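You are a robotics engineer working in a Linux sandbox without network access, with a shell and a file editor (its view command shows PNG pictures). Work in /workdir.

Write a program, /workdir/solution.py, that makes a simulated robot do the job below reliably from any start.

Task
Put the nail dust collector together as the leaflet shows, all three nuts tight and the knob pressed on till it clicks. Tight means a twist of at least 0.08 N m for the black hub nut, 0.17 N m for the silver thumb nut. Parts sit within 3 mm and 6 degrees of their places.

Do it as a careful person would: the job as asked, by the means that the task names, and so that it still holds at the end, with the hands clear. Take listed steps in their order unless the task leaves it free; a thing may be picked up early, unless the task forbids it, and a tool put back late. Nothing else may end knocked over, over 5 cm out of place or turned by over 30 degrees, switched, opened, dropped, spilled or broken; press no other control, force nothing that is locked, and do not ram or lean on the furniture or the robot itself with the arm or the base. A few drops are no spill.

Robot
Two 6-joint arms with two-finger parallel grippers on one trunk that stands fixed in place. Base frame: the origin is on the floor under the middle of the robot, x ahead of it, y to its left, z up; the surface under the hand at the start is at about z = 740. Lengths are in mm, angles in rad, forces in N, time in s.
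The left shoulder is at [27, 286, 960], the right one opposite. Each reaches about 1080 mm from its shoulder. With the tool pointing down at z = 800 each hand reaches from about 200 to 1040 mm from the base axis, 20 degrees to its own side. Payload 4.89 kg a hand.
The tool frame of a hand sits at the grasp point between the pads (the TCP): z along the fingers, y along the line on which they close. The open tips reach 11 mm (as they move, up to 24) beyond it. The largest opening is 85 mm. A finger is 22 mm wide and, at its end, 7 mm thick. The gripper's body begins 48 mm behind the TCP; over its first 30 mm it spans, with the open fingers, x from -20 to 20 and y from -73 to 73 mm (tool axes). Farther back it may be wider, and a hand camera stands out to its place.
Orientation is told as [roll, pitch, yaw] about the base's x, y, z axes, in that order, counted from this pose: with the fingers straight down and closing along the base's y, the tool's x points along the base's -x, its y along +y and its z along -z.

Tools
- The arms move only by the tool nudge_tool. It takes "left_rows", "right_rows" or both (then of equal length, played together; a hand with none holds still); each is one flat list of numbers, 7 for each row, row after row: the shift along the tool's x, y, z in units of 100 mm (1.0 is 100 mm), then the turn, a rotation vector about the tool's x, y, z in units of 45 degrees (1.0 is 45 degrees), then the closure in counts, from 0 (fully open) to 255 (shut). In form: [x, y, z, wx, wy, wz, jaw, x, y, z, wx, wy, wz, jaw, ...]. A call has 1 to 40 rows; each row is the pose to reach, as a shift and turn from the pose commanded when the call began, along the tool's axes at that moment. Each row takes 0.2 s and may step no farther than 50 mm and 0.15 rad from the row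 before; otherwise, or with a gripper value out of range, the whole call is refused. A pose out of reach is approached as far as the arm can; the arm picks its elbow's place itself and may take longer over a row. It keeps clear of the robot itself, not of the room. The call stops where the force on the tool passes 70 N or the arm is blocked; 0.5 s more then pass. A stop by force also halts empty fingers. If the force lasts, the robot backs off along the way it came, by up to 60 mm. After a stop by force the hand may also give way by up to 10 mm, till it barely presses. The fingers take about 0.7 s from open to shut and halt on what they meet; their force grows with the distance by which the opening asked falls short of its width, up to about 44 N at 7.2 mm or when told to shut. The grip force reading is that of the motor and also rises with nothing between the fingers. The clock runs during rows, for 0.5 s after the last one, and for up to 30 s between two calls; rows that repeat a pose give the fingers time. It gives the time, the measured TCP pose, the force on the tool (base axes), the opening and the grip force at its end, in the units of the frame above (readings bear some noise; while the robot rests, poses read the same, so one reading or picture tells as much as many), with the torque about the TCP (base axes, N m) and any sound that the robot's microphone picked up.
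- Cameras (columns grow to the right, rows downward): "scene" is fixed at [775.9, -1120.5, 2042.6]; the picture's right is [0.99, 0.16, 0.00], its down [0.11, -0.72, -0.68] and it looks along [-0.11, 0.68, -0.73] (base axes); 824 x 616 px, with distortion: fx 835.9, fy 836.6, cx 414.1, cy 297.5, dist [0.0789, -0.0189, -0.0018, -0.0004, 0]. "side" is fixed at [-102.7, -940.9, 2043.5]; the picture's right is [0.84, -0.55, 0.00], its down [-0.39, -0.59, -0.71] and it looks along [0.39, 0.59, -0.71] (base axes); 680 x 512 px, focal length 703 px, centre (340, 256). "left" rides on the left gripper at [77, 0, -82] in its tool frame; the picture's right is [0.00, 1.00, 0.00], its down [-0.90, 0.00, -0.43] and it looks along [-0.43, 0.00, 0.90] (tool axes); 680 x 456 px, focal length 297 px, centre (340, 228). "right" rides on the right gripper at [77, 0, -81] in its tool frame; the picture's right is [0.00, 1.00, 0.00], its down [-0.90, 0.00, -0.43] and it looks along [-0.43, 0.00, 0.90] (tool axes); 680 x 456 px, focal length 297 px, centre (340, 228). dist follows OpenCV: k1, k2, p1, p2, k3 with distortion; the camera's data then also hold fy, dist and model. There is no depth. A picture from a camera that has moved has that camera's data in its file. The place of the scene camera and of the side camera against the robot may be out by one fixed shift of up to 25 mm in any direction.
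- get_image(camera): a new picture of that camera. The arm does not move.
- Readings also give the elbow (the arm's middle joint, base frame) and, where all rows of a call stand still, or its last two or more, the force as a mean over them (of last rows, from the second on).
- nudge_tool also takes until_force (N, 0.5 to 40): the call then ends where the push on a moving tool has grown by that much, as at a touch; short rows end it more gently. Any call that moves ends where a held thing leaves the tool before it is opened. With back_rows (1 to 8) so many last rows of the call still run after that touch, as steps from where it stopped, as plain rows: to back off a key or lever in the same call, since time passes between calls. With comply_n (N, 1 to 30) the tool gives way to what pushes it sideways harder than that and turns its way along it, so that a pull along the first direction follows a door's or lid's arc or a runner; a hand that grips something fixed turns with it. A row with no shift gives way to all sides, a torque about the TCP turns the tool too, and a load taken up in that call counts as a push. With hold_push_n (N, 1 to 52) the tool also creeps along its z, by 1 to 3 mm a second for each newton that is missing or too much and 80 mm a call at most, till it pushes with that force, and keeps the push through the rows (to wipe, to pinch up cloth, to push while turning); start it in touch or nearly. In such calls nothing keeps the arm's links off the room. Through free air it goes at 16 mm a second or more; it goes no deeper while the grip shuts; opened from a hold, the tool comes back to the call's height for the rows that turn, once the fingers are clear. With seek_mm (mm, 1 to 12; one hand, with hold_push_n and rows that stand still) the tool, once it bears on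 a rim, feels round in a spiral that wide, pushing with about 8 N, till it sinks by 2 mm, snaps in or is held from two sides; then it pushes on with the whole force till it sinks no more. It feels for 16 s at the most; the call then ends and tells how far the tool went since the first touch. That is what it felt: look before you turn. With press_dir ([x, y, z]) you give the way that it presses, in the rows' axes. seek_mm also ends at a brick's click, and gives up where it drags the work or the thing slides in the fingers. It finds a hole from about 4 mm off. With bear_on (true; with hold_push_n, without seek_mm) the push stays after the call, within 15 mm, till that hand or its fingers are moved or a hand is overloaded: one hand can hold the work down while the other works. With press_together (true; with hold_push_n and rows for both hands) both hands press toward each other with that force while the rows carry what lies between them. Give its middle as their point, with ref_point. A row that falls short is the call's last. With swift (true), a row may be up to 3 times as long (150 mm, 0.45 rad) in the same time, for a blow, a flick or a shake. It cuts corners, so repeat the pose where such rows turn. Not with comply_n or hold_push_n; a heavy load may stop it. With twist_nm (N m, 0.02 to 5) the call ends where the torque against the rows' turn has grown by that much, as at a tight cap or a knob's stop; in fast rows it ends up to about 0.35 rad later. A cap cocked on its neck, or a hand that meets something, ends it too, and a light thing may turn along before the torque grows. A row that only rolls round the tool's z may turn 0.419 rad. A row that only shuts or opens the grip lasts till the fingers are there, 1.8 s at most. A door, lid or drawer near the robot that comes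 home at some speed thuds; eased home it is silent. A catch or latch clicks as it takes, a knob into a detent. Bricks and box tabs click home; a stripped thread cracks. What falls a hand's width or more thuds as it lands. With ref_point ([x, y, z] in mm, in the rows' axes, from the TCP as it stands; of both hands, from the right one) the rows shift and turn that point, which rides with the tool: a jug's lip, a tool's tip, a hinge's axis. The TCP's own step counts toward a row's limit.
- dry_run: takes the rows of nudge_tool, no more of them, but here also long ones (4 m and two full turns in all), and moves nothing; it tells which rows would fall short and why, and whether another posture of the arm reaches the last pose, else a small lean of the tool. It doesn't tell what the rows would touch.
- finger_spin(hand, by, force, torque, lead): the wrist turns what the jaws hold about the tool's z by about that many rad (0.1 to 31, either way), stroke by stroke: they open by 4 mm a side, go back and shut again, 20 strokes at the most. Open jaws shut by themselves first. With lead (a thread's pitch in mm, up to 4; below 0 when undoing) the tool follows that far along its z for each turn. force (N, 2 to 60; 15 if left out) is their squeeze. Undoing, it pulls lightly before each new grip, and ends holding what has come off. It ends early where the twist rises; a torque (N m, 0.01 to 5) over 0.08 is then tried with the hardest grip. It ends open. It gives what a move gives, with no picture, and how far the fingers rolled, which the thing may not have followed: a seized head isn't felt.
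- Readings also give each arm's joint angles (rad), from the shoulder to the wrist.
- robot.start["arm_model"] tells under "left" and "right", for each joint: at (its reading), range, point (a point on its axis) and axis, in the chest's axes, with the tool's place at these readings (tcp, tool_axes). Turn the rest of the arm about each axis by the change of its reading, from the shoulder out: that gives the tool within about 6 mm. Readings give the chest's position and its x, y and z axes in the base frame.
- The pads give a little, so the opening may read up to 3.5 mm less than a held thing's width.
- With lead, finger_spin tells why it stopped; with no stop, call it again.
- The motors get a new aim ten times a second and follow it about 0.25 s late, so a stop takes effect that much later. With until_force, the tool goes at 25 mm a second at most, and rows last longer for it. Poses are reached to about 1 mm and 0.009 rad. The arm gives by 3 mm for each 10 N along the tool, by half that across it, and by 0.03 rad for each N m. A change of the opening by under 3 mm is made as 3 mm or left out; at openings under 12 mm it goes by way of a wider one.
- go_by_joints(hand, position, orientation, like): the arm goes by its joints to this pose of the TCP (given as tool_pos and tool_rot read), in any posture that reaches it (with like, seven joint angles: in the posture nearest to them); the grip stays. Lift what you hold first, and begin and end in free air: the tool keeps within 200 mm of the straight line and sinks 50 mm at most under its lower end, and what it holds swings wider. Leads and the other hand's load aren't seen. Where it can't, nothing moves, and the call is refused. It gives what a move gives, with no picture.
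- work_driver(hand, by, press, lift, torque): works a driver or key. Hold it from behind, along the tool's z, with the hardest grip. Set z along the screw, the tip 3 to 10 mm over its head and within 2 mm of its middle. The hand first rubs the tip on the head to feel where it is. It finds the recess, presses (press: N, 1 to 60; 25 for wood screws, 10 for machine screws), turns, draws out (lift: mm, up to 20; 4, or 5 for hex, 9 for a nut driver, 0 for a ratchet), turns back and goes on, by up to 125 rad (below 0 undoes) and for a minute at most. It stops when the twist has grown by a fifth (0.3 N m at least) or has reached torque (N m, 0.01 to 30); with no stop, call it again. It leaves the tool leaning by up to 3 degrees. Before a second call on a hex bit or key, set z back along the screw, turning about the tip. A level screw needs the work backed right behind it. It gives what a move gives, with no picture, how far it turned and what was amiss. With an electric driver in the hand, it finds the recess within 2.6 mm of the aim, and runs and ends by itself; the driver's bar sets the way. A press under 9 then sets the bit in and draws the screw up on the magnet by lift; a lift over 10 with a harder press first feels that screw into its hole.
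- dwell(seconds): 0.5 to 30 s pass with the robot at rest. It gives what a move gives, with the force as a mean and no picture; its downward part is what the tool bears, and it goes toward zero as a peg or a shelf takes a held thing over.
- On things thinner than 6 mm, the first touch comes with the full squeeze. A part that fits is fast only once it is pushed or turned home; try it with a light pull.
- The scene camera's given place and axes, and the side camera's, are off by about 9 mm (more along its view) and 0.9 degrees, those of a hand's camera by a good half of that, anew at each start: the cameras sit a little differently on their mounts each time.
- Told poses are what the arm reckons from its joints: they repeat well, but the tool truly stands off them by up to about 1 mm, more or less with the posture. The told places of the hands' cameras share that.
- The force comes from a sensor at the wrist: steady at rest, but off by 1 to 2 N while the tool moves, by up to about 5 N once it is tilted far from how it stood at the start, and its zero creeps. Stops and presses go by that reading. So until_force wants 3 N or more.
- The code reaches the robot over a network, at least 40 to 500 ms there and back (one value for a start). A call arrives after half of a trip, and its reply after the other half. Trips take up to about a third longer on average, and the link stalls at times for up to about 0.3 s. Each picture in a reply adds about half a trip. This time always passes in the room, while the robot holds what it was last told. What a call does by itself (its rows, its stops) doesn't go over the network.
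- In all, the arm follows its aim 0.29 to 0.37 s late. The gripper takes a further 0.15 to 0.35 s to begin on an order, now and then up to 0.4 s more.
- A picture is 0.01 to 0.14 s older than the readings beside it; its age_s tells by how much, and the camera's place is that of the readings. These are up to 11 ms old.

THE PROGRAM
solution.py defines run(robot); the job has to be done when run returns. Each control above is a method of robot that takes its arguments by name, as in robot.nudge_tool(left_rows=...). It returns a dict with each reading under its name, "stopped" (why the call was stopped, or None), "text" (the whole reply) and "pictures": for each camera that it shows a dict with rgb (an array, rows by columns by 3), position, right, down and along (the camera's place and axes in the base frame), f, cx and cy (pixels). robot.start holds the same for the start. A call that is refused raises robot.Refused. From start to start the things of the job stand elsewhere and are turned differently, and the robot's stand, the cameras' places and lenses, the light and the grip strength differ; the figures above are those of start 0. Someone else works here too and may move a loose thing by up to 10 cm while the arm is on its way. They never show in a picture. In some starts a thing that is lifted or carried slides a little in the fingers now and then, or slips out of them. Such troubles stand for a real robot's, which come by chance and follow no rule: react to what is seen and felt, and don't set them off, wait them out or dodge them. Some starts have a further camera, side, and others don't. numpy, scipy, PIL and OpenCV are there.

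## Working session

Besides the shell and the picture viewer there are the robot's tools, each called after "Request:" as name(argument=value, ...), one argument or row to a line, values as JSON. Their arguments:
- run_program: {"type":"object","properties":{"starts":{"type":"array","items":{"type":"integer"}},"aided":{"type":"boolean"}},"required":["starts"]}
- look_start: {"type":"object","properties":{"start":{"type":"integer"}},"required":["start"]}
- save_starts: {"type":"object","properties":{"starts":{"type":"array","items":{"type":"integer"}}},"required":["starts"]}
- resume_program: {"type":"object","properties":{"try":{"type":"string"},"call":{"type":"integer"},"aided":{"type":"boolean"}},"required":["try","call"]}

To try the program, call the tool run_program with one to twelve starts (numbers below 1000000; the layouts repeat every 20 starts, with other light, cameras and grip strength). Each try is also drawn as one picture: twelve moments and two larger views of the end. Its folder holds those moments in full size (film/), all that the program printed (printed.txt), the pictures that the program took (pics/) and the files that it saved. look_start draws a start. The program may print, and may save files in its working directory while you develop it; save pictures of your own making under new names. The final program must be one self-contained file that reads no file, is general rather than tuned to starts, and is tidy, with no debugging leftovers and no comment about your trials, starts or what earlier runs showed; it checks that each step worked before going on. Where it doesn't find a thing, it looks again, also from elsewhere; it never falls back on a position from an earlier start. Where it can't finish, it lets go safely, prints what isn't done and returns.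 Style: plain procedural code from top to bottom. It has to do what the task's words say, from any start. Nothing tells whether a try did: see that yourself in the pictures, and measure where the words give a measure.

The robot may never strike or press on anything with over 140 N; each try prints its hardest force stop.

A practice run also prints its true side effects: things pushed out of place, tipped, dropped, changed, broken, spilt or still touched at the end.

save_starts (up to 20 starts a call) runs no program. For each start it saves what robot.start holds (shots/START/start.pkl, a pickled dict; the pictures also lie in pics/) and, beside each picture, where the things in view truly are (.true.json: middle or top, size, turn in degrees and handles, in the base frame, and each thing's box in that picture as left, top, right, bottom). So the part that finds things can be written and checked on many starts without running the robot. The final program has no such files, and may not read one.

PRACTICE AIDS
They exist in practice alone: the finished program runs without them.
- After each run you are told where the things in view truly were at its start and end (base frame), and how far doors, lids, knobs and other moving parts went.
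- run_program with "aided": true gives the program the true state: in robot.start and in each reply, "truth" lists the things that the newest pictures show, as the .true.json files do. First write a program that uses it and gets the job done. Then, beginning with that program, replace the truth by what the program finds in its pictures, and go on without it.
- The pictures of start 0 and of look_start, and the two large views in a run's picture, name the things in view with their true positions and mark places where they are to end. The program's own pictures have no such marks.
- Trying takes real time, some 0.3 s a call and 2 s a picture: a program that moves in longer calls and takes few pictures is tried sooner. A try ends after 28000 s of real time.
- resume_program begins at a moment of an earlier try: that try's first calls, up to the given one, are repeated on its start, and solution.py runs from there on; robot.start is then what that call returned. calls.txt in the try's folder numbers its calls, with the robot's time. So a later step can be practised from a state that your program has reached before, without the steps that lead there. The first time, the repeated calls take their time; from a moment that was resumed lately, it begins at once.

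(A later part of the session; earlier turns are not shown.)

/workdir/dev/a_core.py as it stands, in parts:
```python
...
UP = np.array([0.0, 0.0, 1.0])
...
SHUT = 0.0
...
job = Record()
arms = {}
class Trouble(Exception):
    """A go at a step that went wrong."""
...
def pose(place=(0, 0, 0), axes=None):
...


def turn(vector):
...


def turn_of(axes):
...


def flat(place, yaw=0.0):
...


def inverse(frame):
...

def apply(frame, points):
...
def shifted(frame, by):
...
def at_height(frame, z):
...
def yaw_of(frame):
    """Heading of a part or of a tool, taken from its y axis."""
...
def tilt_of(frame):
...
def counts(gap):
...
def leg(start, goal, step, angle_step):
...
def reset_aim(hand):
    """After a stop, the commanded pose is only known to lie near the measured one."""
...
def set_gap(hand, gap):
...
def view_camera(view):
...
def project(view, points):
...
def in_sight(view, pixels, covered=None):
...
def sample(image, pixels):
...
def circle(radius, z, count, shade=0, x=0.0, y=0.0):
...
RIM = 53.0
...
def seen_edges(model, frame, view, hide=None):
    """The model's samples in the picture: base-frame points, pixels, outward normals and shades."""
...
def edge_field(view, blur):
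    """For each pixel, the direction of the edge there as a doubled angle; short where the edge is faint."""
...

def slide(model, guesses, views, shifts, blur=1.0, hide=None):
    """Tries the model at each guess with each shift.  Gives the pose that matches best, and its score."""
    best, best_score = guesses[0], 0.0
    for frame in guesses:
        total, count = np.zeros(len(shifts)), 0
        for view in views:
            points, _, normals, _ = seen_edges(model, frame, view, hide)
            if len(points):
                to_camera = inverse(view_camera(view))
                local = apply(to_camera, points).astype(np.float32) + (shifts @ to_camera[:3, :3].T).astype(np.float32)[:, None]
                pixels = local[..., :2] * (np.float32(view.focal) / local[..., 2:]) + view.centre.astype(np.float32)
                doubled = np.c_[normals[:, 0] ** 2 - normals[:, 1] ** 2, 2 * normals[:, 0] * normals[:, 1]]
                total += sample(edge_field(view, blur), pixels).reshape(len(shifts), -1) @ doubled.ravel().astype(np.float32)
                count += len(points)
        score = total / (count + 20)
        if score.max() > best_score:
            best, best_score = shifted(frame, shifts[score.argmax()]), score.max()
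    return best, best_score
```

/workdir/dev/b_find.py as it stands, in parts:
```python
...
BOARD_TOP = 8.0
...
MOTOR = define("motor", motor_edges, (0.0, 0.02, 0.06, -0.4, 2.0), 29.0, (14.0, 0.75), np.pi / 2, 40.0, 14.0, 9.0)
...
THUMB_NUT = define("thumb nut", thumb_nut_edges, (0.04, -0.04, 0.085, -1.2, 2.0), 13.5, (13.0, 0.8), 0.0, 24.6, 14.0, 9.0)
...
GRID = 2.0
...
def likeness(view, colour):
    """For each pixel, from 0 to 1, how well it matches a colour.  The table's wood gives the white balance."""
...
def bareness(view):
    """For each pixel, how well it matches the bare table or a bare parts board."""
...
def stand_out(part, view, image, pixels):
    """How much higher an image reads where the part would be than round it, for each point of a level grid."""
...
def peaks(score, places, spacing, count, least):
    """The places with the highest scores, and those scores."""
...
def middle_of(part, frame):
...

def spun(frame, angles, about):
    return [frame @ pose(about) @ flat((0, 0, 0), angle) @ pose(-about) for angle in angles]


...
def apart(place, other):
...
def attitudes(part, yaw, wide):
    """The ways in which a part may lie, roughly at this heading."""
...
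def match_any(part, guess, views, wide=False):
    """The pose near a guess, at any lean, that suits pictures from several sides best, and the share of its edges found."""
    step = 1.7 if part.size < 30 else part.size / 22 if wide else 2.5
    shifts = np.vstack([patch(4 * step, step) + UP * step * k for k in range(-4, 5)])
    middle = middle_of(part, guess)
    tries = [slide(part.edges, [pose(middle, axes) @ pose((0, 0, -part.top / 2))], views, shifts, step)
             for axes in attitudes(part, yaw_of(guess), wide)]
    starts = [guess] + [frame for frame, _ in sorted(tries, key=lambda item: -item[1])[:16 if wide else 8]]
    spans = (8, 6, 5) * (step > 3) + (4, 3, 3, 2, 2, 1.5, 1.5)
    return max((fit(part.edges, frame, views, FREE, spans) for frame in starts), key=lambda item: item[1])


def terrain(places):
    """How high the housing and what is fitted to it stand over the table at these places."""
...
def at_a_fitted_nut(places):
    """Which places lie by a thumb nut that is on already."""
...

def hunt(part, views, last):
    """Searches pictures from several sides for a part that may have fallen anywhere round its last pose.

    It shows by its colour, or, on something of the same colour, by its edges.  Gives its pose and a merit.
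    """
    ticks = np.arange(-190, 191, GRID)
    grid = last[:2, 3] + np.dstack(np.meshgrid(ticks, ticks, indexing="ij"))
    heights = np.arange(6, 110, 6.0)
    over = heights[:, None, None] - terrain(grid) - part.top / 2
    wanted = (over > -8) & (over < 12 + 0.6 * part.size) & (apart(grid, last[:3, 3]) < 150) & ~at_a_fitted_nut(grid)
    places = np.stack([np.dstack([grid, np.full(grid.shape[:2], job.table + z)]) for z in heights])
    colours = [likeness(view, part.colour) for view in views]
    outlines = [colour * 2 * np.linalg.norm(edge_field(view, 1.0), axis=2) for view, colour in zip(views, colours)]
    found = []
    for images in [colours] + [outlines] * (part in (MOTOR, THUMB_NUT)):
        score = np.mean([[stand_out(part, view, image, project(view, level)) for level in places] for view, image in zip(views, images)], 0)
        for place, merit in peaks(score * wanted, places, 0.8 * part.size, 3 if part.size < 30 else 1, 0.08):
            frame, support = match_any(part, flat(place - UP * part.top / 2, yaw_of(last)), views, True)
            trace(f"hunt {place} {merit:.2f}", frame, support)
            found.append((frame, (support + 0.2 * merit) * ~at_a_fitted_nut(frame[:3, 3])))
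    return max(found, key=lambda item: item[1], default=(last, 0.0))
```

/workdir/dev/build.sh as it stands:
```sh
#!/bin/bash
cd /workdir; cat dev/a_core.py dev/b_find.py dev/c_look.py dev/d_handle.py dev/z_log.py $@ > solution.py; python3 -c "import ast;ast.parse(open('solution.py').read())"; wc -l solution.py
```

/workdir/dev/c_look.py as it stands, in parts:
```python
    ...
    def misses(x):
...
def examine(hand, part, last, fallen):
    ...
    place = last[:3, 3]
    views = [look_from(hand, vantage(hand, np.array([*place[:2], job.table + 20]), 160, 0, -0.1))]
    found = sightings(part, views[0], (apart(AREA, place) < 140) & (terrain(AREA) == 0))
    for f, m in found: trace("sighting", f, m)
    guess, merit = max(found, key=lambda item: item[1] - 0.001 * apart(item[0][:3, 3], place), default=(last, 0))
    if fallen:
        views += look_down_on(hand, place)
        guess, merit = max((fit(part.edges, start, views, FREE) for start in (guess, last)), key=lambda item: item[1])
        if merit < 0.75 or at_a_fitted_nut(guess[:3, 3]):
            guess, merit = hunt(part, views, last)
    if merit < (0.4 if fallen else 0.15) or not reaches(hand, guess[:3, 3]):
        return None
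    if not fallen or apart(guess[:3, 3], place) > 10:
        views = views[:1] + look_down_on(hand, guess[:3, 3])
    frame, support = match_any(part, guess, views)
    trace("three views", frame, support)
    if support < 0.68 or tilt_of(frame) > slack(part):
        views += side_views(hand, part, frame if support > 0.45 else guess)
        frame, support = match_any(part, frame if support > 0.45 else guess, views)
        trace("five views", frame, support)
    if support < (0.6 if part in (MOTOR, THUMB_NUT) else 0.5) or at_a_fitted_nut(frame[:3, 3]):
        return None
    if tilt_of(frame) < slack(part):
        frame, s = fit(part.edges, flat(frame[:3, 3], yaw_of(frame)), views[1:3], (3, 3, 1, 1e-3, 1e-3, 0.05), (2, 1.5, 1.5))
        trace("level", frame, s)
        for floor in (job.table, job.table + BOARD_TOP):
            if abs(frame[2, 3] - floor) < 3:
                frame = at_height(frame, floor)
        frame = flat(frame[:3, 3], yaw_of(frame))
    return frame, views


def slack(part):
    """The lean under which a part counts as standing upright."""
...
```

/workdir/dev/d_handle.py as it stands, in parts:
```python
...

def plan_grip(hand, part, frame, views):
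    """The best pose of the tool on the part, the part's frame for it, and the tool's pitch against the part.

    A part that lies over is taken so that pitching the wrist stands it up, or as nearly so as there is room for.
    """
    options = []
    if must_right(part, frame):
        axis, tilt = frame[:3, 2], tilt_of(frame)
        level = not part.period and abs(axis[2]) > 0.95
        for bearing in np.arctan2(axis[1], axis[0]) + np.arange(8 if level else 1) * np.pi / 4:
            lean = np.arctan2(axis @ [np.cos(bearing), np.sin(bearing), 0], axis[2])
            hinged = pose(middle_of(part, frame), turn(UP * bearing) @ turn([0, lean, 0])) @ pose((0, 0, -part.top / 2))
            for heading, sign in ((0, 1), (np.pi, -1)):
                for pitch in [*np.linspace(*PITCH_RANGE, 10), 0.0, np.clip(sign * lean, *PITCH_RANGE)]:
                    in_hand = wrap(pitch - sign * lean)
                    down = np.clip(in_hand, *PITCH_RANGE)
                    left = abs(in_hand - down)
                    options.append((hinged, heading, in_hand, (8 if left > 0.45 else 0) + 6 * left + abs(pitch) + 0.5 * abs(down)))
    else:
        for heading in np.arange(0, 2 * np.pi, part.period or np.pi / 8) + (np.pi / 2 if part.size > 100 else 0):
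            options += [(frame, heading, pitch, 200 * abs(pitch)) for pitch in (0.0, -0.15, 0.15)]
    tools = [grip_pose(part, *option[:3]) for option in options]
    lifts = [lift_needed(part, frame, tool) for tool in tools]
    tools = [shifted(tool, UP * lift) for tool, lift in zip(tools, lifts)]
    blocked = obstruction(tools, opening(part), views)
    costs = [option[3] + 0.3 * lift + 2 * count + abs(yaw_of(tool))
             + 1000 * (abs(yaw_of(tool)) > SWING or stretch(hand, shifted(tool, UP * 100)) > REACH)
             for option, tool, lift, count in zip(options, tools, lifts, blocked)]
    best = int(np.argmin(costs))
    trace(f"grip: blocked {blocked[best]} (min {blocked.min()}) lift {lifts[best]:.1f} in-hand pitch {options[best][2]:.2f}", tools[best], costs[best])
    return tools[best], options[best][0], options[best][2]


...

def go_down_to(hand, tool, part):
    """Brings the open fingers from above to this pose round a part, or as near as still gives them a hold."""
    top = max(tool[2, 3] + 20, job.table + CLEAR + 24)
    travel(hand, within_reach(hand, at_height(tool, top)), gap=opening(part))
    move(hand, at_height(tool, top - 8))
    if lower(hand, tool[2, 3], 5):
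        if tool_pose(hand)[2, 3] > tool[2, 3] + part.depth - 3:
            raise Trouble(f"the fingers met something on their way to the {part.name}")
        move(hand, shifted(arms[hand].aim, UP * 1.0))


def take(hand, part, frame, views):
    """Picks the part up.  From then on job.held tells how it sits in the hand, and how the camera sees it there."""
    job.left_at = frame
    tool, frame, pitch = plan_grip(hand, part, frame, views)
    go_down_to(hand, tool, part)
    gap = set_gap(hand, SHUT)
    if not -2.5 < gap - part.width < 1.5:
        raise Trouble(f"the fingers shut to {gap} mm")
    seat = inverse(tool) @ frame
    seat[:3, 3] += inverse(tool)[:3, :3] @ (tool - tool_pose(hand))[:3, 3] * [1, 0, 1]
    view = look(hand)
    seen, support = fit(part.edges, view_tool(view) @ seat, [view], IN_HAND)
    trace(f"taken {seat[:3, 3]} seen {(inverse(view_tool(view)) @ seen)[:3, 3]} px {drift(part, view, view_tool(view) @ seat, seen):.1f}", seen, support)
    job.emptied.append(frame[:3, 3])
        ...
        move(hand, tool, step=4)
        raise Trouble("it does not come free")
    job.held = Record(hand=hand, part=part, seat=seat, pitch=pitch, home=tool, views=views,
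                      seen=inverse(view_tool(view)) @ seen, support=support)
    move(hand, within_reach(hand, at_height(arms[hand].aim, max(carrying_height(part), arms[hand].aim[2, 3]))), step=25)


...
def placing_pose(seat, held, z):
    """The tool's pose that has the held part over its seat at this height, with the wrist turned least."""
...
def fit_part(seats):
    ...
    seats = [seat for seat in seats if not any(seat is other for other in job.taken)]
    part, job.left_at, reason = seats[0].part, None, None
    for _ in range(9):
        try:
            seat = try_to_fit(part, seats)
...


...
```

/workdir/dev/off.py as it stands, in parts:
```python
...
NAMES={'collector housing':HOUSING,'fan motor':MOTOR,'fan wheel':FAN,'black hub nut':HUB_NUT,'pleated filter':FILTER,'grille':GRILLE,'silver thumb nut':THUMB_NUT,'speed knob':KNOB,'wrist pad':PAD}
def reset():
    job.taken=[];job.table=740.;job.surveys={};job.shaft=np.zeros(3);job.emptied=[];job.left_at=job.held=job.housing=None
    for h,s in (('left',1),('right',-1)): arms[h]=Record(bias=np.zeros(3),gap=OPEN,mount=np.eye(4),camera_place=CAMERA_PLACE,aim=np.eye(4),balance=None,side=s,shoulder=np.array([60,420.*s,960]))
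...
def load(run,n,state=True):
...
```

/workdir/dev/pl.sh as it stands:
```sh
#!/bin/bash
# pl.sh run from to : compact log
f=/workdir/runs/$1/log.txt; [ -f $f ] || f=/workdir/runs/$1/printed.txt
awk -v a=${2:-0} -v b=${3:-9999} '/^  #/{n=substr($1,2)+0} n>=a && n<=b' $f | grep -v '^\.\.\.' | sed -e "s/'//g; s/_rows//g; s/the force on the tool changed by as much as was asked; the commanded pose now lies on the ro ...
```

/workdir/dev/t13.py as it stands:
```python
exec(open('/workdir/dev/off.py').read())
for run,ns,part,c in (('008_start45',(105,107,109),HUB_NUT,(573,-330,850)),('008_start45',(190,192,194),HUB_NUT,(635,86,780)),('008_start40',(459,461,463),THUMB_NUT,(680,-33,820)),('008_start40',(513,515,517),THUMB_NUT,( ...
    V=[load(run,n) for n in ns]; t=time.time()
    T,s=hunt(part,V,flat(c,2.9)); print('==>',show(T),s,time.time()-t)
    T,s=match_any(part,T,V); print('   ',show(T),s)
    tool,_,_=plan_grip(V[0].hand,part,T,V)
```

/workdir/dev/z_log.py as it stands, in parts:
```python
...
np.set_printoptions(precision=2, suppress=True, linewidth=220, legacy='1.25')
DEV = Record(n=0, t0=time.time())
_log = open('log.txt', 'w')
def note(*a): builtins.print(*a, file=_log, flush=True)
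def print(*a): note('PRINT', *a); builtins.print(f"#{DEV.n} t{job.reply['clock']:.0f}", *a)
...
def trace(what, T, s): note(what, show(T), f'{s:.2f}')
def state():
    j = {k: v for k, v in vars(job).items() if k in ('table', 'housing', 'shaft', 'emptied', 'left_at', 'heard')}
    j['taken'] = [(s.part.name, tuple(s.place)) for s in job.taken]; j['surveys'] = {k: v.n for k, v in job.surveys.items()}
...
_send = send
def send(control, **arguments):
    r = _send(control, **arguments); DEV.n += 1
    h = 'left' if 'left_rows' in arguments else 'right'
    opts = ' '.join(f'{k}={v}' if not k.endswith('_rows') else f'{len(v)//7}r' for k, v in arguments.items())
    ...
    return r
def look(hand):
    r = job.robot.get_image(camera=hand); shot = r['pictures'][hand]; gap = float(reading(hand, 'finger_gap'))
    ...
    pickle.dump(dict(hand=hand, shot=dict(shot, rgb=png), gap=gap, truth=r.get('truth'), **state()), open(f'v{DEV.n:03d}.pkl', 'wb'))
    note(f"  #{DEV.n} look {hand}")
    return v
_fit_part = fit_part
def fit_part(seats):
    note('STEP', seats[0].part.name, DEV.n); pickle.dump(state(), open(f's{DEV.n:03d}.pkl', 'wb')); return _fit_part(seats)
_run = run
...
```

```bash
cd /workdir && python3 dev/v.py 008_start40 77 79 81 -c 672 45 760 -z 3 -r 100 -k 3 && bash dev/pl.sh 008_start40 38 84 200 | grep -v '^sighting\|^guess'
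```

```text
 #38 look right
 #39 t80.2 r 16r p[755. -17.1 856.5] y57 e[0.3 -0. -0.1] F[-0.1,0.6,0.3] Mz0.0 g85.2/0.1
 #40 look right
three views [759.58 -15.52 751.2] yaw 7.2 tilt 71.0 0.29
 #41 t83.2 r 4r p[733.8 -66.8 863.1] y69 e[0.3 -0.1 0.5] F[-0.1,0.9,-0.2] Mz0.0 g85.2/0.0
 #42 look right
 #43 t88.3 r 19r p[733.1 33.4 862.4] y-69 e[-0.4 -0.1 -0.2] F[0.0,0.2,-0.3] Mz0.0 g85.2/0.0
 #44 look right
five views [756.01 -12.36 742.71] yaw 10.1 tilt 89.9 0.30
 #45 t94.1 r 15r p[599.9 -150.1 1000.5] y0 e[-0.1 -0.1 -0.1] F[0.1,0.6,0.2] Mz0.0 g85.2/0.0
 #46 look right
 #47 t96.5 r 5r p[490.2 -157.4 901.2] y-0 e[0.1 0.3 0.6] F[0.1,0.4,0.3] Mz0.01 g85.2/0.0
 #48 look right
 #49 t99.7 r 9r p[535.5 -157.9 856.5] y-58 e[-0.4 0.1 -0.1] F[-0.9,1.3,0.6] Mz0.01 g85.2/0.0
 #50 look right
 #51 t104.2 r 16r p[536.1 -157.5 856.8] y57 e[0.2 0.5 0.2] F[0.1,0.7,0.4] Mz0.01 g85.2/0.0
 #52 look right
three views [535.45 -157.95 747.64] yaw 27.4 tilt 0.4 0.97
level [535.38 -158.05 747.74] yaw 27.3 tilt 0.0 0.97
grip: blocked 0 (min 0) chose 0 in-hand pitch 0.00 [535.38 -158.05 775.47] yaw 27.3 tilt 180.0 0.48
 #53 t107.5 r 5r p[535.7 -158.3 868.1] y27 e[0.4 -0.2 -0.5] F[0.2,0.8,0.5] Mz-0.02 g52.5/0.1
 #54 t108.5 r 1r p[536. -158.4 860.7] y27 e[0.7 -0.3 0.1] F[-0.4,0.8,-0.3] Mz0.02 g52.5/0.1
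 #55 t113.0 r 18r until_force=6 p[535.5 -157.8 775.6] y27 e[0.2 0.3 0.1] F[0.4,0.9,-0.2] Mz0.01 g52.5/0.0
 #56 t115.4 r 1r p[535.4 -157.8 775.6] y27 e[0.1 0.3 0.1] F[0.1,0.7,-0.6] Mz0.02 g39.9/45.5
 #57 t116.7 r 2r p[535.2 -157.9 787.2] y27 e[-0.1 0.2 -0.3] F[0.2,1.2,-1.7] Mz-0.01 g39.9/45.9
 #58 t118.4 r 4r p[535.3 -157.9 871.8] y27 e[-0. 0.2 0.3] F[0.3,-0.1,-1.1] Mz-0.01 g39.9/46.1
 #59 t121.5 r 11r p[672.5 45. 873.7] y6 e[-0.3 0.2 0.1] F[-0.2,-0.2,-1.1] Mz0.01 g39.9/45.4
 #60 look right
held [0.29 0. 26.98] same [-0.02 0.02 26.75] 0.94 now [-3.78 0.04 30.82] [-0.63 -115.47 2.69] [675.94 45.61 842.79] yaw 5.5 tilt 6.6 0.97
SLID [-3.78 0.04 30.82] yaw 0.2 tilt 173.4 5.08
housing [672.02 44.78 740.1] yaw -84.1 tilt 0.0 0.99
 #61 t124.6 r 9r p[671.9 44.5 800.5] y6 e[0.1 -0.2 -0.2] F[-0.1,1.0,-0.6] Mz0.03 g39.9/46.1
 #62 look right
held [-3.78 0.04 30.82] same [-3.63 0.04 30.99] 0.92 now [-4.27 -0. 31.68] [2.03 -11.3 -4.21] [672.37 44.98 768.39] yaw 6.1 tilt 0.7 0.92
housing [672.35 45.01 740.7] yaw -84.1 tilt 0.0 0.97
 #63 t126.5 r 3r p[671.5 44.5 787.3] y6 e[-0.6 -0.4 -0.4] F[0.4,1.3,-1.3] Mz0.03 g39.9/45.9
 #64 t128.3 r 4r until_force=5 p[672.1 44.6 779.2] y6 e[-0. -0.3 3.5] F[0.6,0.5,1.1] Mz0.02 g39.9/46.0 stopped in row 4 : TOUCH
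try 0.0 0.0 left -0.5 of 5 F [0.2 -0.8 2.4] [0.17 -0. 7.52] yaw 90.1 tilt 0.2 0.00
 #65 t129.8 r 1r p[672.1 44.5 779.3] y6 e[-0. -0.4 0.1] F[0.2,0.5,0.7] Mz0.01 g49.2/0.0
 #66 t131.0 r 2r p[672. 44.4 799.5] y6 e[-0.1 -0.5 0.3] F[-0.1,0.7,0.0] Mz-0.01 g49.2/0.1
 #67 t132.5 r 3r p[672. 44.4 868.8] y6 e[-0.1 -0.5 0.2] F[0.2,0.5,0.4] Mz-0.03 g49.2/0.0
 #68 t135.0 r 8r p[672.4 44.8 856.8] y57 e[0.1 -0.2 0.2] F[0.4,0.6,0.1] Mz0.0 g85.2/0.0
 #69 look right
 #70 t139.4 r 16r p[672.3 44.9 856.5] y-57 e[-0. -0.1 -0.1] F[0.1,0.6,-0.1] Mz0.01 g85.2/0.1
 #71 look right
housing [672.33 44.9 740.34] yaw -84.1 tilt 0.0 0.93
confirm [0.05 -3.19 9.78] yaw 0.4 tilt 7.5 0.97
PRINT motor: the motor is not seen in its place
 #72 t140.9 r 1r p[672.3 44.9 856.6] y-57 e[-0. -0. 0.] F[0.3,0.2,0.2] Mz0.02 g85.2/0.1
 #73 t142.2 r 2r p[672.2 44.7 868.7] y-57 e[-0.1 -0.2 0.1] F[0.2,0.4,-0.6] Mz-0.01 g85.2/0.0
 #74 t143.3 r 1r p[672.1 44.7 868.5] y-57 e[-0.2 -0.2 -0.1] F[0.3,0.5,-0.5] Mz-0.01 g85.2/0.1
 #75 t147.6 r 17r p[449.1 -519.5 950.9] y0 e[-0.9 0.5 0.3] F[-0.6,0.3,0.0] Mz0.0 g85.2/0.3
 #76 t151.1 l 13r p[629.5 45.5 900.9] y0 e[1.6 0.5 0.3] F[-1.4,-0.3,-0.7] Mz0.01 g85.2/0.1
 #77 look left
 #78 t155.6 l 9r p[673.7 45.1 856.6] y-57 e[1.4 0.8 -0.] F[-1.2,0.0,-1.1] Mz0.02 g85.2/0.0
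 #79 look left
 #80 t160.0 l 16r p[673.2 45. 856.8] y58 e[0.9 0.7 0.2] F[-1.1,-0.3,-0.9] Mz0.01 g85.2/0.1
 #81 look left
three views [669.76 43.93 751.86] yaw 6.3 tilt 8.3 0.96
 #82 t163.1 l 4r p[654.2 -1.6 863.1] y69 e[1.1 -0.1 0.5] F[-1.5,0.1,1.2] Mz-0.08 g85.2/0.0
 #83 look left
 #84 t168.1 l 19r p[652.5 89.4 862.6] y-69 e[-0.6 -0.2 -0.] F[-0.6,0.2,-1.1] Mz0.04 g85.2/0.1
```

View /workdir/dev/m1.png

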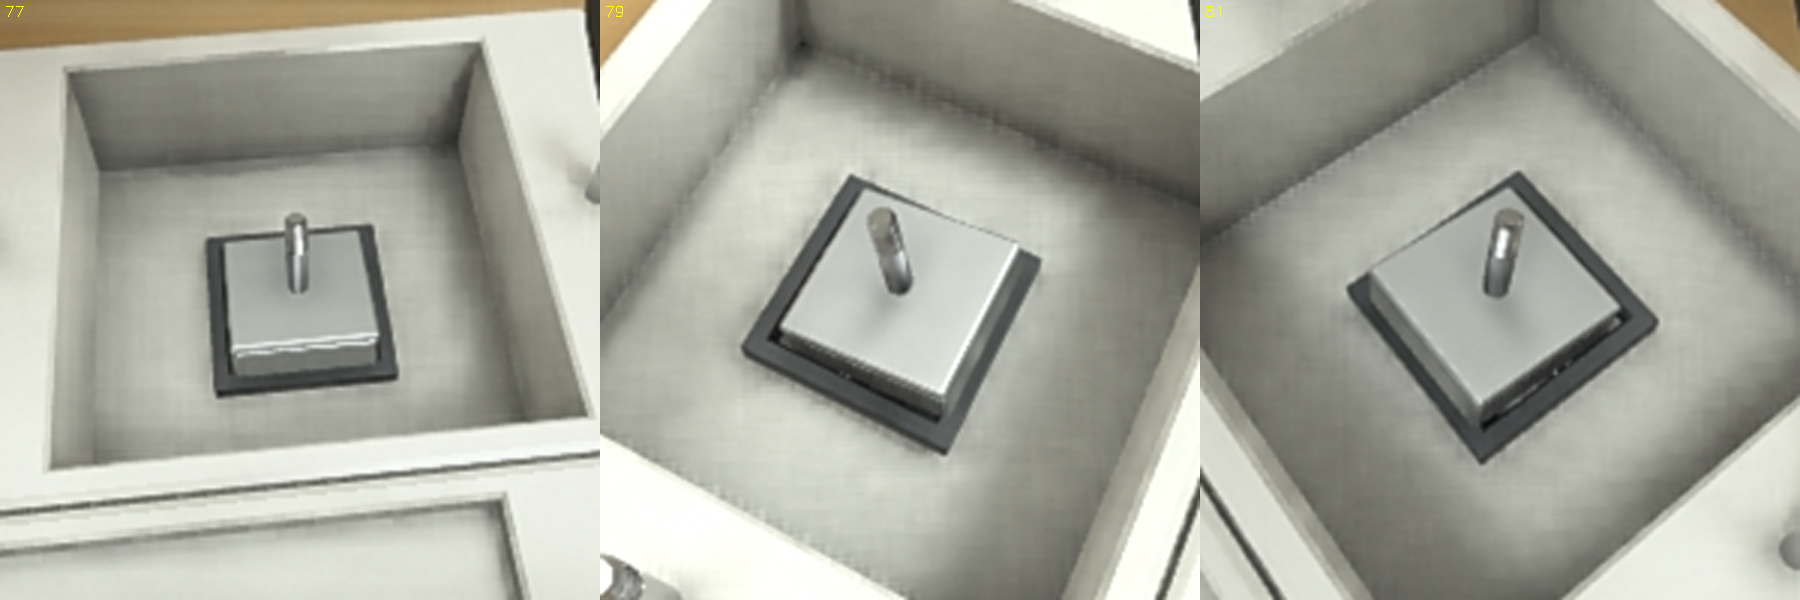

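```bash
cd /workdir && for r in 008_start40 008_start42 008_start45 008_start47; do echo == $r; cat runs/$r/printed.txt | cut -c1-150 | head -50; grep -n -B3 'left the tool' runs/$r/log.txt | cut -c1-230; done
```

```text
== 008_start40
#71 t139 motor: the motor is not seen in its place
#104 t204 motor: the motor is not seen in its place
#136 t263 motor: the motor is not seen in its place
#168 t323 motor: the motor is not seen in its place
#200 t382 motor: the motor is not seen in its place
#232 t443 motor: fitted
#297 t560 fan: the fan would not go in
#331 t624 fan: fitted
#379 t752 hub nut: fitted
#407 t811 filter: fitted
#434 t862 grille: fitted
#454 t904 thumb nut: the thumb nut is not on its thread
#508 t997 thumb nut: the thumb nut is not on its thread
#525 t1034 thumb nut: the fingers met something on their way to the thumb nut
#582 t1176 thumb nut: fitted
#605 t1225 thumb nut: a pose is out of reach
#633 t1283 thumb nut: the fingers met something on their way to the thumb nut
#647 t1307 thumb nut: a pose is out of reach
#683 t1379 thumb nut: a pose is out of reach
#750 t1511 thumb nut: the housing is not where it was
#775 t1556 thumb nut: the housing is not where it was
#819 t1646 thumb nut: a pose is out of reach
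#870 t1744 thumb nut: the housing is not where it was
#895 t1789 thumb nut: the housing is not where it was
#905 t1806 Stopped: the thumb nut could not be fitted: the housing is not where it was.  Not done: thumb nut, knob, pad
#909 t1813 real 6876 cpu 102
== 008_start42
#49 t83 motor: fitted
#74 t126 fan: fitted
#122 t242 hub nut: fitted
#150 t294 filter: fitted
#168 t326 grille: the housing is not where it was
#187 t361 grille: the fingers shut to 0.0 mm on the grille
#204 t389 grille: the housing is not where it was
#227 t431 grille: the housing is not where it was
#250 t472 grille: the housing is not where it was
#273 t514 grille: the housing is not where it was
#296 t555 grille: the housing is not where it was
#319 t596 grille: the housing is not where it was
#342 t638 grille: the housing is not where it was
#351 t653 Stopped: the grille could not be fitted: the housing is not where it was.  Not done: grille, thumb nut, thumb nut, knob, pad
#355 t660 real 2224 cpu 45
== 008_start45
#39 t88 motor: stopped in row 9 (right hand): the held thing left the tool; the commanded pose is now the measured one
#56 t123 motor: fitted
#82 t179 fan: fitted
#100 t223 hub nut: stopped in row 11 (right hand): the held thing left the tool; the commanded pose is now the measured one
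#184 t406 hub nut: the hub nut is not on its thread
#201 t446 hub nut: the fingers met something on their way to the hub nut
#217 t484 hub nut: the fingers met something on their way to the hub nut
#233 t520 hub nut: the fingers met something on their way to the hub nut
#249 t554 hub nut: the fingers met something on their way to the hub nut
#265 t588 hub nut: the fingers met something on their way to the hub nut
#282 t626 hub nut: the fingers met something on their way to the hub nut
#285 t631 Stopped: the hub nut could not be fitted: the fingers met something on their way to the hub nut.  Not done: hub nut, filter, grille, thumb n
#289 t640 real 1810 cpu 33
48-held [ 0.18  0.   27.11] same [-0.04 -0.09 26.92] 0.61 now [ 0.66 -0.31 26.15] [  4.7  -46.84  -1.02] [634.91  86.91 847.06] yaw -10.7 tilt 2.8 0.89
49-SLID [ 0.66 -0.31 26.15] yaw -0.1 tilt 177.3 1.28
50-housing [635.62  87.01 740.15] yaw -10.9 tilt 0.0 0.90
51:  #39 t87.7 r 9r p[637.6  86.9 795.9] y-11 e[0.1 0.  0.6] F[-0.1, 0.1, 0.2] Mz0.0 g29.3/0.8 stopped in row 9 (right hand): the held thing left the tool; the commanded pose is now the measured one
52:PRINT motor: stopped in row 9 (right hand): the held thing left the tool; the commanded pose is now the measured one
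--
165-  #97 t215.9 r 1r p[ 545.6 -317.4  773.6] y84 e[0.6 0.4 0. ] F[0.2, -1.4, -0.1] Mz0.03 g21.3/46.3
166-  #98 t217.3 r 2r p[ 545.3 -317.7  785.3] y84 e[ 0.3  0.1 -0.3] F[-0.3, -1.4, -0.7] Mz-0.04 g21.3/44.9
167-  #99 t219.2 r 4r p[ 544.9 -317.5  872.5] y84 e[-0.1  0.3 -0.1] F[0.1, -1.3, -0.9] Mz-0.01 g21.3/45.6
168:  #100 t222.7 r 16r p[ 573.7 -330.3  873. ] y28 e[-13.8   5.7   0.4] F[0.2, 1.4, 1.3] Mz0.06 g0.0/36.6 heard: thud stopped in row 11 (right hand): the held thing left the tool; the commanded pose is now the measured one
169:PRINT hub nut: stopped in row 11 (right hand): the held thing left the tool; the commanded pose is now the measured one
== 008_start47
#54 t121 motor: fitted
#79 t178 fan: fitted
#132 t326 hub nut: fitted
#169 t402 filter: fitted
#187 t443 grille: the housing is not where it was
#208 t493 grille: stopped in row 4 (left hand): the held thing left the tool; the commanded pose is now the measured one
#225 t530 grille: the housing is not where it was
#229 t540 Stopped: stopped in row 8 (left hand): the held thing left the tool; the commanded pose is now the measured one.  Not done: grille, thumb nu
#233 t548 real 1869 cpu 19
301-  #205 t488.0 l 17r until_force=6 p[567.6 432.3 779.4] y77 e[-0.  -0.1 -0.2] F[-0.7, 0.6, 0.6] Mz0.01 g24.0/0.1
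302-  #206 t489.8 l 1r p[567.5 432.2 779.3] y77 e[-0.1 -0.2 -0.3] F[-0.7, 0.4, 0.7] Mz-0.01 g12.0/40.6
303-  #207 t491.3 l 2r p[567.  432.  791.4] y77 e[-0.6 -0.4 -0.2] F[0.1, -0.1, -1.6] Mz0.0 g12.0/41.1
304:  #208 t493.3 l 4r p[567.  432.  875.5] y77 e[-0.6 -0.4 -0.1] F[-0.8, 0.3, 0.5] Mz-0.01 g0.0/32.5 stopped in row 4 (left hand): the held thing left the tool; the commanded pose is now the measured one
305:PRINT grille: stopped in row 4 (left hand): the held thing left the tool; the commanded pose is now the measured one
--
333-  #226 t531.9 l 1r p[763.2 171.7 877.7] y4 e[-0.1 -0.  -0. ] F[-0.3, 0.7, -1.3] Mz-0.01 g12.0/40.6
334-  #227 t536.0 l 15r p[567.  432.2 875.6] y76 e[-0.1  0.1  0. ] F[-0.5, 0.5, -0.9] Mz-0.01 g12.0/40.5
335-  #228 t537.4 l 1r p[566.9 432.4 873.6] y76 e[-0.2  0.3  0. ] F[-0.1, 0.3, -1.2] Mz0.01 g12.0/41.2
336:  #229 t539.7 l 21r until_force=4 p[567.1 432.4 838.9] y76 e[-0.   0.3 69.3] F[-0.3, -0.1, 0.8] Mz0.01 g0.0/33.1 stopped in row 8 (left hand): the held thing left the tool; the commanded pose is now the measured one
337:PRINT Stopped: stopped in row 8 (left hand): the held thing left the tool; the commanded pose is now the measured one.  Not done: grille, thumb nut, thumb nut, knob, pad
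```

```bash
cd /workdir && python3 - <<'E'
import re
p='dev/a_core.py'; s=open(p).read()
i=s.index('def slide(model')
s=s[:i]+'''def edge_scores(model, frame, views, shifts, blur, hide=None):
    """How well the model's edges run along those in the pictures, for each shift of this pose."""
    total, count = np.zeros(len(shifts)), 0
    for view in views:
        points, _, normals, _ = seen_edges(model, frame, view, hide)
        if len(points):
            to_camera = inverse(view_camera(view))
            local = apply(to_camera, points).astype(np.float32) + (shifts @ to_camera[:3, :3].T).astype(np.float32)[:, None]
            pixels = local[..., :2] * (np.float32(view.focal) / local[..., 2:]) + view.centre.astype(np.float32)
            doubled = np.c_[normals[:, 0] ** 2 - normals[:, 1] ** 2, 2 * normals[:, 0] * normals[:, 1]]
            total += sample(edge_field(view, blur), pixels).reshape(len(shifts), -1) @ doubled.ravel().astype(np.float32)
            count += len(points)
    return total / (count + 20)


def slide(model, guesses, views, shifts, blur=1.0, hide=None):
    """Tries the model at each guess with each shift.  Gives the pose that matches best, and its score."""
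    scores = np.array([edge_scores(model, frame, views, shifts, blur, hide) for frame in guesses])
    guess, shift = np.unravel_index(scores.argmax(), scores.shape)
    return (shifted(guesses[guess], shifts[shift]) if scores.max() > 0 else guesses[0]), scores.max()
'''
open(p,'w').write(s)
p='dev/b_find.py'; s=open(p).read()
i=s.index('def hunt(part')
s=s[:i]+'''def lies_free(part, frame, views):
    """Whether bare table, a board or the housing lies round a pose, as it does not round a picture on the leaflet."""
    ring = circle(part.size + 12, job.table + BOARD_TOP / 2, 24, 0, *middle_of(part, frame)[:2])[None, :, :3]
    bare = [(sample(bareness(view), project(view, ring)) > 0.2) & in_sight(view, project(view, ring)) for view in views]
    return np.mean(np.any(bare + [terrain(ring[..., :2]) > 0], 0))


def hunt(part, views, last):
    """Searches pictures from several sides for a part that may have fallen anywhere round its last pose.

    It shows by its colour, or, if that is the housing's, by its edges.  Gives its pose and a merit.
    """
    ticks = np.arange(-190, 191, GRID)
    grid = last[:2, 3] + np.dstack(np.meshgrid(ticks, ticks, indexing="ij"))
    heights = np.arange(6, 110, 6.0)
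    over = heights[:, None, None] - terrain(grid) - part.top / 2
    wanted = (over > -8) & (over < 12 + 0.6 * part.size) & (apart(grid, last[:3, 3]) < 150) & ~at_a_fitted_nut(grid)
    places = np.stack([np.dstack([grid, np.full(grid.shape[:2], job.table + z)]) for z in heights])
    colours = [likeness(view, part.colour) for view in views]
    score = np.mean([[stand_out(part, view, colour, project(view, level)) for level in places] for view, colour in zip(views, colours)], 0)
    spots = peaks(score * wanted, places, 0.8 * part.size, 3 if part.size < 30 else 1, 0.08)
    on_housing = places[:, ::2, ::2][(wanted & (over < 16) & (terrain(grid) > 0))[:, ::2, ::2]]
    if part in (MOTOR, THUMB_NUT) and len(on_housing):
        nearest = on_housing[apart(on_housing, last[:3, 3]).argmin()]
        score = np.max([edge_scores(part.edges, centred(part, nearest, axes), views, on_housing - nearest, 2.5)
                        for axes in attitudes(part, yaw_of(last), True)], 0)
        spots += peaks(score, on_housing, 12, 5, 0.0)
    found = []
    for place, merit in spots:
        frame, support = match_any(part, centred(part, place, flat(place, yaw_of(last))[:3, :3]), views, True)
        trace(f"hunt {place} {merit:.2f} free {lies_free(part, frame, views):.2f}", frame, support)
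        found.append((frame, (support + 0.2 * merit) * plausible(part, frame, views)))
    return max(found, key=lambda item: item[1], default=(last, 0.0))


def plausible(part, frame, views):
    return lies_free(part, frame, views) > 0.4 and not at_a_fitted_nut(frame[:3, 3])
'''
s=s.replace('''def spun(frame''','''def centred(part, middle, axes):
    return pose(middle, axes) @ pose((0, 0, -part.top / 2))


def spun(frame''')
s=s.replace('[pose(middle, axes) @ pose((0, 0, -part.top / 2))]','[centred(part, middle, axes)]')
open(p,'w').write(s)
p='dev/d_handle.py'; s=open(p).read()
s=s.replace('hinged = pose(middle_of(part, frame), turn(UP * bearing) @ turn([0, lean, 0])) @ pose((0, 0, -part.top / 2))','hinged = centred(part, middle_of(part, frame), turn(UP * bearing) @ turn([0, lean, 0]))')
open(p,'w').write(s)
E
python3 dev/t13.py
```

```text
hunt [ 595.   -278.    758.18] 0.71 free 0.83 [ 599.26 -277.81  758.94] yaw -84.5 tilt 88.0 0.57
hunt [ 601.   -276.    746.18] 0.58 free 0.79 [ 601.76 -275.32  746.73] yaw -108.6 tilt 40.3 0.43
hunt [ 587.   -278.    764.18] 0.55 free 0.83 [ 599.26 -277.81  758.91] yaw -84.6 tilt 88.0 0.57
==> [ 599.26 -277.81  758.94] yaw -84.5 tilt 88.0 0.71274716 2.8694252967834473
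    [ 599.26 -277.84  758.96] yaw -94.8 tilt 88.0 0.5656138062477112
grip: blocked 12 (min 5) lift 0.0 in-hand pitch 1.07 [ 581.47 -278.03  776.59] yaw 0.6 tilt 153.1 25.38
hunt [601.    72.   776.18] 0.71 free 1.00 [600.13  73.76 766.2 ] yaw 44.9 tilt 17.9 0.65
hunt [595.    74.   788.18] 0.50 free 1.00 [600.39  73.82 766.49] yaw -42.5 tilt 16.9 0.63
hunt [683.    24.   758.18] 0.46 free 1.00 [682.83  16.08 752.28] yaw 166.3 tilt 43.7 0.33
==> [600.13  73.76 766.2 ] yaw 44.9 tilt 17.9 0.78921026 2.7849276065826416
    [600.44  73.94 766.22] yaw 0.5 tilt 17.7 0.6447575092315674
grip: blocked 22 (min 21) lift 0.0 in-hand pitch -0.14 [598.95  70.87 794.13] yaw 28.6 tilt 171.8 44.71
hunt [664.   -25.   836.61] 0.62 free 1.00 [669.93 -18.87 830.01] yaw -41.8 tilt 89.8 0.74
hunt [568.   -49.   794.61] 0.58 free 1.00 [568.45 -46.36 789.73] yaw 30.5 tilt 79.8 0.30
hunt [820.    19.   764.61] 0.49 free 0.58 [812.67  26.69 750.41] yaw 110.2 tilt 43.0 0.64
hunt [726.    -3.   818.61] 0.35 free 0.75 [734.65  -0.36 819.52] yaw 108.0 tilt 126.8 0.60
hunt [702.    21.   818.61] 0.34 free 1.00 [699.16  21.68 810.99] yaw 90.4 tilt 63.4 0.63
hunt [706.    -3.   818.61] 0.34 free 1.00 [711.4   -2.93 815.59] yaw -80.3 tilt 83.4 0.52
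hunt [698.     9.   830.61] 0.34 free 1.00 [690.88  11.17 827.91] yaw 90.1 tilt 69.1 0.49
hunt [714.    17.   824.61] 0.33 free 1.00 [714.01  12.23 812.34] yaw 110.5 tilt 34.9 0.48
==> [669.93 -18.87 830.01] yaw -41.8 tilt 89.8 0.86658037 11.404056310653687
    [669.93 -18.87 830.01] yaw -42.1 tilt 89.8 0.7458642721176147
grip: blocked 1 (min 1) lift 0.0 in-hand pitch 1.10 [657.21 -31.61 846.79] yaw 45.0 tilt 153.1 4.34
hunt [684.   -69.   752.61] 0.74 free 1.00 [684.96 -71.25 740.98] yaw -115.3 tilt 15.8 0.87
hunt [682.   -71.   764.61] 0.61 free 0.96 [685.41 -65.46 745.97] yaw -133.4 tilt 12.8 0.51
hunt [568.   -49.   794.61] 0.58 free 0.96 [567.82 -46.4  786.3 ] yaw -0.6 tilt 74.1 0.32
hunt [718.    -3.   818.61] 0.43 free 1.00 [705.49  -2.78 815.66] yaw 89.7 tilt 70.2 0.61
hunt [702.    -3.   818.61] 0.42 free 1.00 [708.06  -3.31 824.12] yaw 84.2 tilt 127.0 0.57
hunt [742.    25.   794.61] 0.42 free 0.62 [742.    25.   787.61] yaw 166.2 tilt 0.0 0.00
hunt [694.    -3.   830.61] 0.42 free 1.00 [694.25  -1.   827.43] yaw 83.1 tilt 44.4 0.51
hunt [706.     1.   830.61] 0.41 free 1.00 [695.14  -4.8  822.26] yaw 90.4 tilt 63.5 0.52
==> [684.96 -71.25 740.98] yaw -115.3 tilt 15.8 1.022115 11.306284189224243
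    [684.99 -71.25 740.96] yaw -115.4 tilt 15.9 0.8748486638069153
grip: blocked 4 (min 4) lift 0.0 in-hand pitch 0.28 [684.67 -68.67 768.87] yaw -82.8 tilt 180.0 9.58
hunt [586.   -23.   806.61] 0.61 free 0.83 [585.52 -20.69 805.96] yaw -83.7 tilt 157.4 0.39
hunt [726.   -27.   794.61] 0.57 free 0.71 [729.   -30.34 791.69] yaw -84.4 tilt 140.6 0.51
hunt [754.   -37.   770.61] 0.50 free 0.75 [753.48 -27.92 766.94] yaw -79.8 tilt 52.7 0.45
hunt [670.    43.   758.61] 0.44 free 1.00 [669.75  44.08 751.81] yaw -173.7 tilt 8.2 0.96
hunt [666.    43.   770.61] 0.39 free 1.00 [669.73  43.91 751.93] yaw -173.7 tilt 8.4 0.97
hunt [578.    19.   794.61] 0.31 free 1.00 [579.38  20.77 792.8 ] yaw -176.2 tilt 154.4 0.55
hunt [570.    95.   794.61] 0.30 free 0.75 [572.55 102.56 777.38] yaw -178.3 tilt 19.8 0.47
hunt [666.    55.   764.61] 0.25 free 1.00 [669.56  44.99 752.23] yaw 97.1 tilt 8.7 0.83
==> [669.75  44.08 751.81] yaw -173.7 tilt 8.2 1.0490822281366512 20.413150787353516
    [669.76  43.94 751.85] yaw -173.7 tilt 8.3 0.960054874420166
grip: blocked 0 (min 0) lift 0.0 in-hand pitch 0.00 [673.59  44.49 778.43] yaw 6.3 tilt 171.7 0.11
hunt [569.   436.   745.87] 1.00 free 1.00 [567.23 431.93 748.61] yaw 166.8 tilt 0.2 0.94
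==> [567.23 431.93 748.61] yaw 166.8 tilt 0.2 1.1378106594085693 4.576046705245972
    [567.23 431.94 748.62] yaw 166.8 tilt 0.2 0.9377900958061218
grip: blocked 5 (min 5) lift 0.0 in-hand pitch 0.00 [567.24 431.85 780.27] yaw 76.8 tilt 179.8 11.34
```

```bash
cd /workdir && python3 - <<'E'
p='dev/b_find.py'; s=open(p).read()
s=s.replace("on_housing = places[:, ::2, ::2][(wanted & (over < 16) & (terrain(grid) > 0))[:, ::2, ::2]]",
"on_housing = places[:, ::2, ::2][(wanted & (over < 16) & (terrain(grid) > 0) & (terrain(grid) <= RIM))[:, ::2, ::2]]")
s=s.replace("found.append((frame, (support + 0.2 * merit) * plausible(part, frame, views)))","found.append((frame, (support + 0.2 * merit) * credit(part, frame, views)))")
i=s.index('def plausible')
s=s[:i]+'''def credit(part, frame, views):
    """From 0 to 1, how far a match at this pose is to be believed."""
    if at_a_fitted_nut(frame[:3, 3]) or sum(apart(tool[:3, 3], middle_of(part, frame)) < 30 for tool in job.misses) > 3:
        return 0.0
    return min(1.0, 0.45 + 0.7 * lies_free(part, frame, views))
'''
open(p,'w').write(s)
p='dev/c_look.py'; s=open(p).read()
s=s.replace('''        if merit < 0.75 or at_a_fitted_nut(guess[:3, 3]):''','''        if merit * credit(part, guess, views) < 0.75:''')
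s=s.replace('''    if support < 0.68 or tilt_of(frame) > slack(part):
''','''    floor = min((job.table, job.table + BOARD_TOP), key=lambda z: abs(frame[2, 3] - z))
    if support < 0.68 or tilt_of(frame) > slack(part) or abs(frame[2, 3] - floor) > 2:
''')
s=s.replace('''    if support < (0.6 if part in (MOTOR, THUMB_NUT) else 0.5) or at_a_fitted_nut(frame[:3, 3]):
        return None''','''    if support * credit(part, frame, views) < (0.6 if part in (MOTOR, THUMB_NUT) else 0.45):
        return None''')
s=s.replace('''        for floor in (job.table, job.table + BOARD_TOP):
            if abs(frame[2, 3] - floor) < 3:
                frame = at_height(frame, floor)
        frame = flat(frame[:3, 3], yaw_of(frame))
''','''        frame = flat([*frame[:2, 3], floor if abs(frame[2, 3] - floor) < 2.5 else frame[2, 3]], yaw_of(frame))
''')
open(p,'w').write(s)
p='dev/d_handle.py'; s=open(p).read()
s=s.replace('''    costs = [option[3] + 0.3 * lift + 2 * count + abs(yaw_of(tool))
''','''    costs = [option[3] + 0.3 * lift + 2 * count + abs(yaw_of(tool)) + 25 * sum(alike(tool, miss) for miss in job.misses)
''')
s=s.replace('''def plan_grip(''','''def alike(tool, other):
    return apart(tool[:3, 3], other[:3, 3]) < 6 and np.linalg.norm(turn_of(inverse(tool) @ other)) < 0.3


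def plan_grip(''')
s=s.replace('''    go_down_to(hand, tool, part)
    gap = set_gap(hand, SHUT)''','''    job.misses.append(tool)
    go_down_to(hand, tool, part)
    gap = set_gap(hand, SHUT)''')
s=s.replace('''        raise Trouble("it does not come free")
''','''        raise Trouble("it does not come free")
    job.misses.pop()
''')
s=s.replace("part, job.left_at, reason = seats[0].part, None, None\n    for _ in range(9):","part, job.left_at, job.misses, reason = seats[0].part, None, [], None\n    for _ in range(14):")
open(p,'w').write(s)
p='dev/off.py'; s=open(p).read()
s=s.replace("job.emptied=[];","job.emptied=[];job.misses=[];")
open(p,'w').write(s)
p='dev/z_log.py'; s=open(p).read()
s=s.replace("'emptied', 'left_at', 'heard')","'emptied', 'left_at', 'heard', 'misses')")
s=s.replace("DEV = Record(n=0, t0=time.time())","DEV = Record(n=0, t0=time.time(), cap=1300)")
s=s.replace("    r = _send(control, **arguments); DEV.n += 1\n","    if job.reply['clock'] > DEV.cap: raise TimeoutError('dev time cap')\n    r = _send(control, **arguments); DEV.n += 1\n")
s=s.replace('''    note(f"  #{DEV.n} look {hand}")
''','''    tr = [t for t in truth_of(r) if NAMES.get(t['name']) == DEV.part]
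    note(f"  #{DEV.n} look {hand}", *[f"TRUE {t['centre']} yaw {t['yaw']} tilt {t['tilt']}" for t in tr])
''')
s=s.replace("def look(hand):",'''NAMES = {'fan motor': 'motor', 'fan wheel': 'fan', 'black hub nut': 'hub nut', 'pleated filter': 'filter', 'grille': 'grille', 'silver thumb nut': 'thumb nut', 'speed knob': 'knob', 'wrist pad': 'pad', 'collector housing': 'housing'}
DEV.part = 'housing'
def truth_of(r):
    t = r.get('truth') or []
    return t.get('things', []) if isinstance(t, dict) else t
def look(hand):''')
s=s.replace("    note('STEP', seats[0].part.name, DEV.n);","    DEV.part = seats[0].part.name\n    note('STEP', seats[0].part.name, DEV.n);")
open(p,'w').write(s)
E
python3 - <<'E'
import pickle,glob
for f in sorted(glob.glob('/workdir/runs/007_start20/v0*.pkl'))[-1:]:
    d=pickle.load(open(f,'rb')); print(type(d['truth']), str(d['truth'])[:400])
E
cat > dev/zz_drop.py <<'E'


# ---- practice only: let parts fall on the way, to exercise the recovery
import re
START = int(re.findall(r'\d+', os.getcwd())[-1]); MODE = START // 1000
note('cwd', os.getcwd(), 'mode', MODE)
RNG = np.random.default_rng(START)
PLAN = {1: ([0, 1, 2], {'motor': 2, 'fan': 2, 'hub nut': 3}), 2: ([3, 4, 5, 6], {'filter': 1, 'grille': 2, 'thumb nut': 3}),
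        3: ([7, 8], {'knob': 2, 'pad': 2})}[MODE]
STEPS = [STEPS[i] for i in PLAN[0]]; DROPS = PLAN[1]; DEV.cap = 680
_hover = hover
def hover(seat, z, step):
    held = job.held; hand = held.hand
    if DROPS.get(held.part.name, 0) > 0 and z > 100:
        DROPS[held.part.name] -= 1
        path = leg(arms[hand].aim, placing_pose(seat, held.seat, z), step, 0.135)
        k = int(RNG.integers(0, len(path) + 1)); n = min(len(path), k + 3)
        start, rows = arms[hand].aim, []
        for i, T in enumerate((path + path[-1:] * 3)[:k + 3]):
            c = inverse(start) @ T; arms[hand].aim = T
            rows += [*(c[:3, 3] / 100), *(turn_of(c) / (np.pi / 4)), counts(SHUT if i < k else held.part.width + 12)]
        note('DROP', k, 'of', len(path))
        send('nudge_tool', **{f'{hand}_rows': [round(float(x), 6) for x in rows]})
        reset_aim(hand); set_gap(hand, SHUT)
        raise Slipped
    return _hover(seat, z, step)
def screw(hand, seat): note('no screwing')
_confirm = confirm
def confirm(hand, seat):
    if seat.torque: seat = Record(**dict(vars(seat), place=np.array([*seat.place[:2], seat.rest])))
    return _confirm(hand, seat)
E
bash dev/build.sh dev/zz_drop.py; grep -n cwd runs/*/printed.txt runs/*/log.txt | head -3; grep -rn getcwd dev/exp*.py
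```

```text
<class 'list'> [{'name': 'collector housing', 'centre': [646.0, 42.0, 784.0], 'size': [188.0, 196.0, 88.0], 'yaw': -84.0, 'tilt': 0, 'foot_top_z': [740.0, 828.0]}, {'name': 'fan motor', 'centre': [527.0, -129.0, 768.0], 'size': [40.0, 40.0, 41.0], 'yaw': -153.0, 'tilt': 0, 'foot_top_z': [748.0, 789.0]}, {'name': 'fan wheel', 'centre': [650.0, -150.0, 756.0], 'size': [103.0, 104.0, 16.0], 'yaw': -90.0, 'tilt': 0,
1599 solution.py
dev/exp1.py:60:    print('can read workdir', os.path.exists('/workdir/dev/G.pkl'), os.getcwd(), os.cpu_count())
dev/exp2.py:116:    start = int(os.getcwd().split('start')[-1]); DEV.wreck = start in (0, 14)
dev/exp3.py:50:    start = int(os.getcwd().split('start')[-1])
```

```bash
cd /workdir && python3 -m pyflakes solution.py 2>&1 | head; cat > dev/names.py <<'E'
import ast,builtins,sys,symtable
src=open('/workdir/solution.py').read()
top=symtable.symtable(src,'s','exec'); G={s.get_name() for s in top.get_symbols() if s.is_assigned() or s.is_imported() or s.is_namespace()}
used=set()
def walk(t):
    for s in t.get_symbols():
        if s.is_referenced() and (s.is_global() or t is top):
            used.add(s.get_name())
            if s.get_name() not in G and not hasattr(builtins,s.get_name()): print('UNDEFINED',s.get_name(),t.get_name())
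        if t is not top and s.is_local() and not s.is_referenced() and not s.get_name().startswith(('_','.')):
            if not any(s.get_name() in c.get_frees() for c in t.get_children() if c.get_type()=='function'): print('unused local',s.get_name(),t.get_name())
    for c in t.get_children(): walk(c)
walk(top); print('unused globals',sorted(G-used))
E
python3 dev/names.py
```

```text
python3.13: No module named pyflakes
unused local self __str__
unused local self __str__
unused local y0 box_corners
unused local y1 box_corners
unused local z0 box_corners
unused local z1 box_corners
unused local spacing rectangle
unused local shade rectangle
unused local trim rectangle
unused local corners rectangle
unused local above fitted_bulk
unused local eye fan_edges
unused local eye grille_edges
unused local keep fit
unused local model slide
unused local views slide
unused local blur slide
unused local hide slide
unused local frame spun
unused local about spun
unused local lean attitudes
unused local shifts match_any
unused local middle match_any
unused local local terrain
unused local nearest hunt
unused local colour hunt
unused local place look_down_on
unused local points misses
unused local points side_views
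unused local gap obstruction
unused local hand plan_grip
unused local tilt plan_grip
unused local hands put_on_table
unused local middle put_on_table
unused local gap screw
unused local known send
unused local ok look
unused local n hover
unused local hand screw
unused local seat screw
unused globals ['WELL_FLOOR', 'leaning']
```

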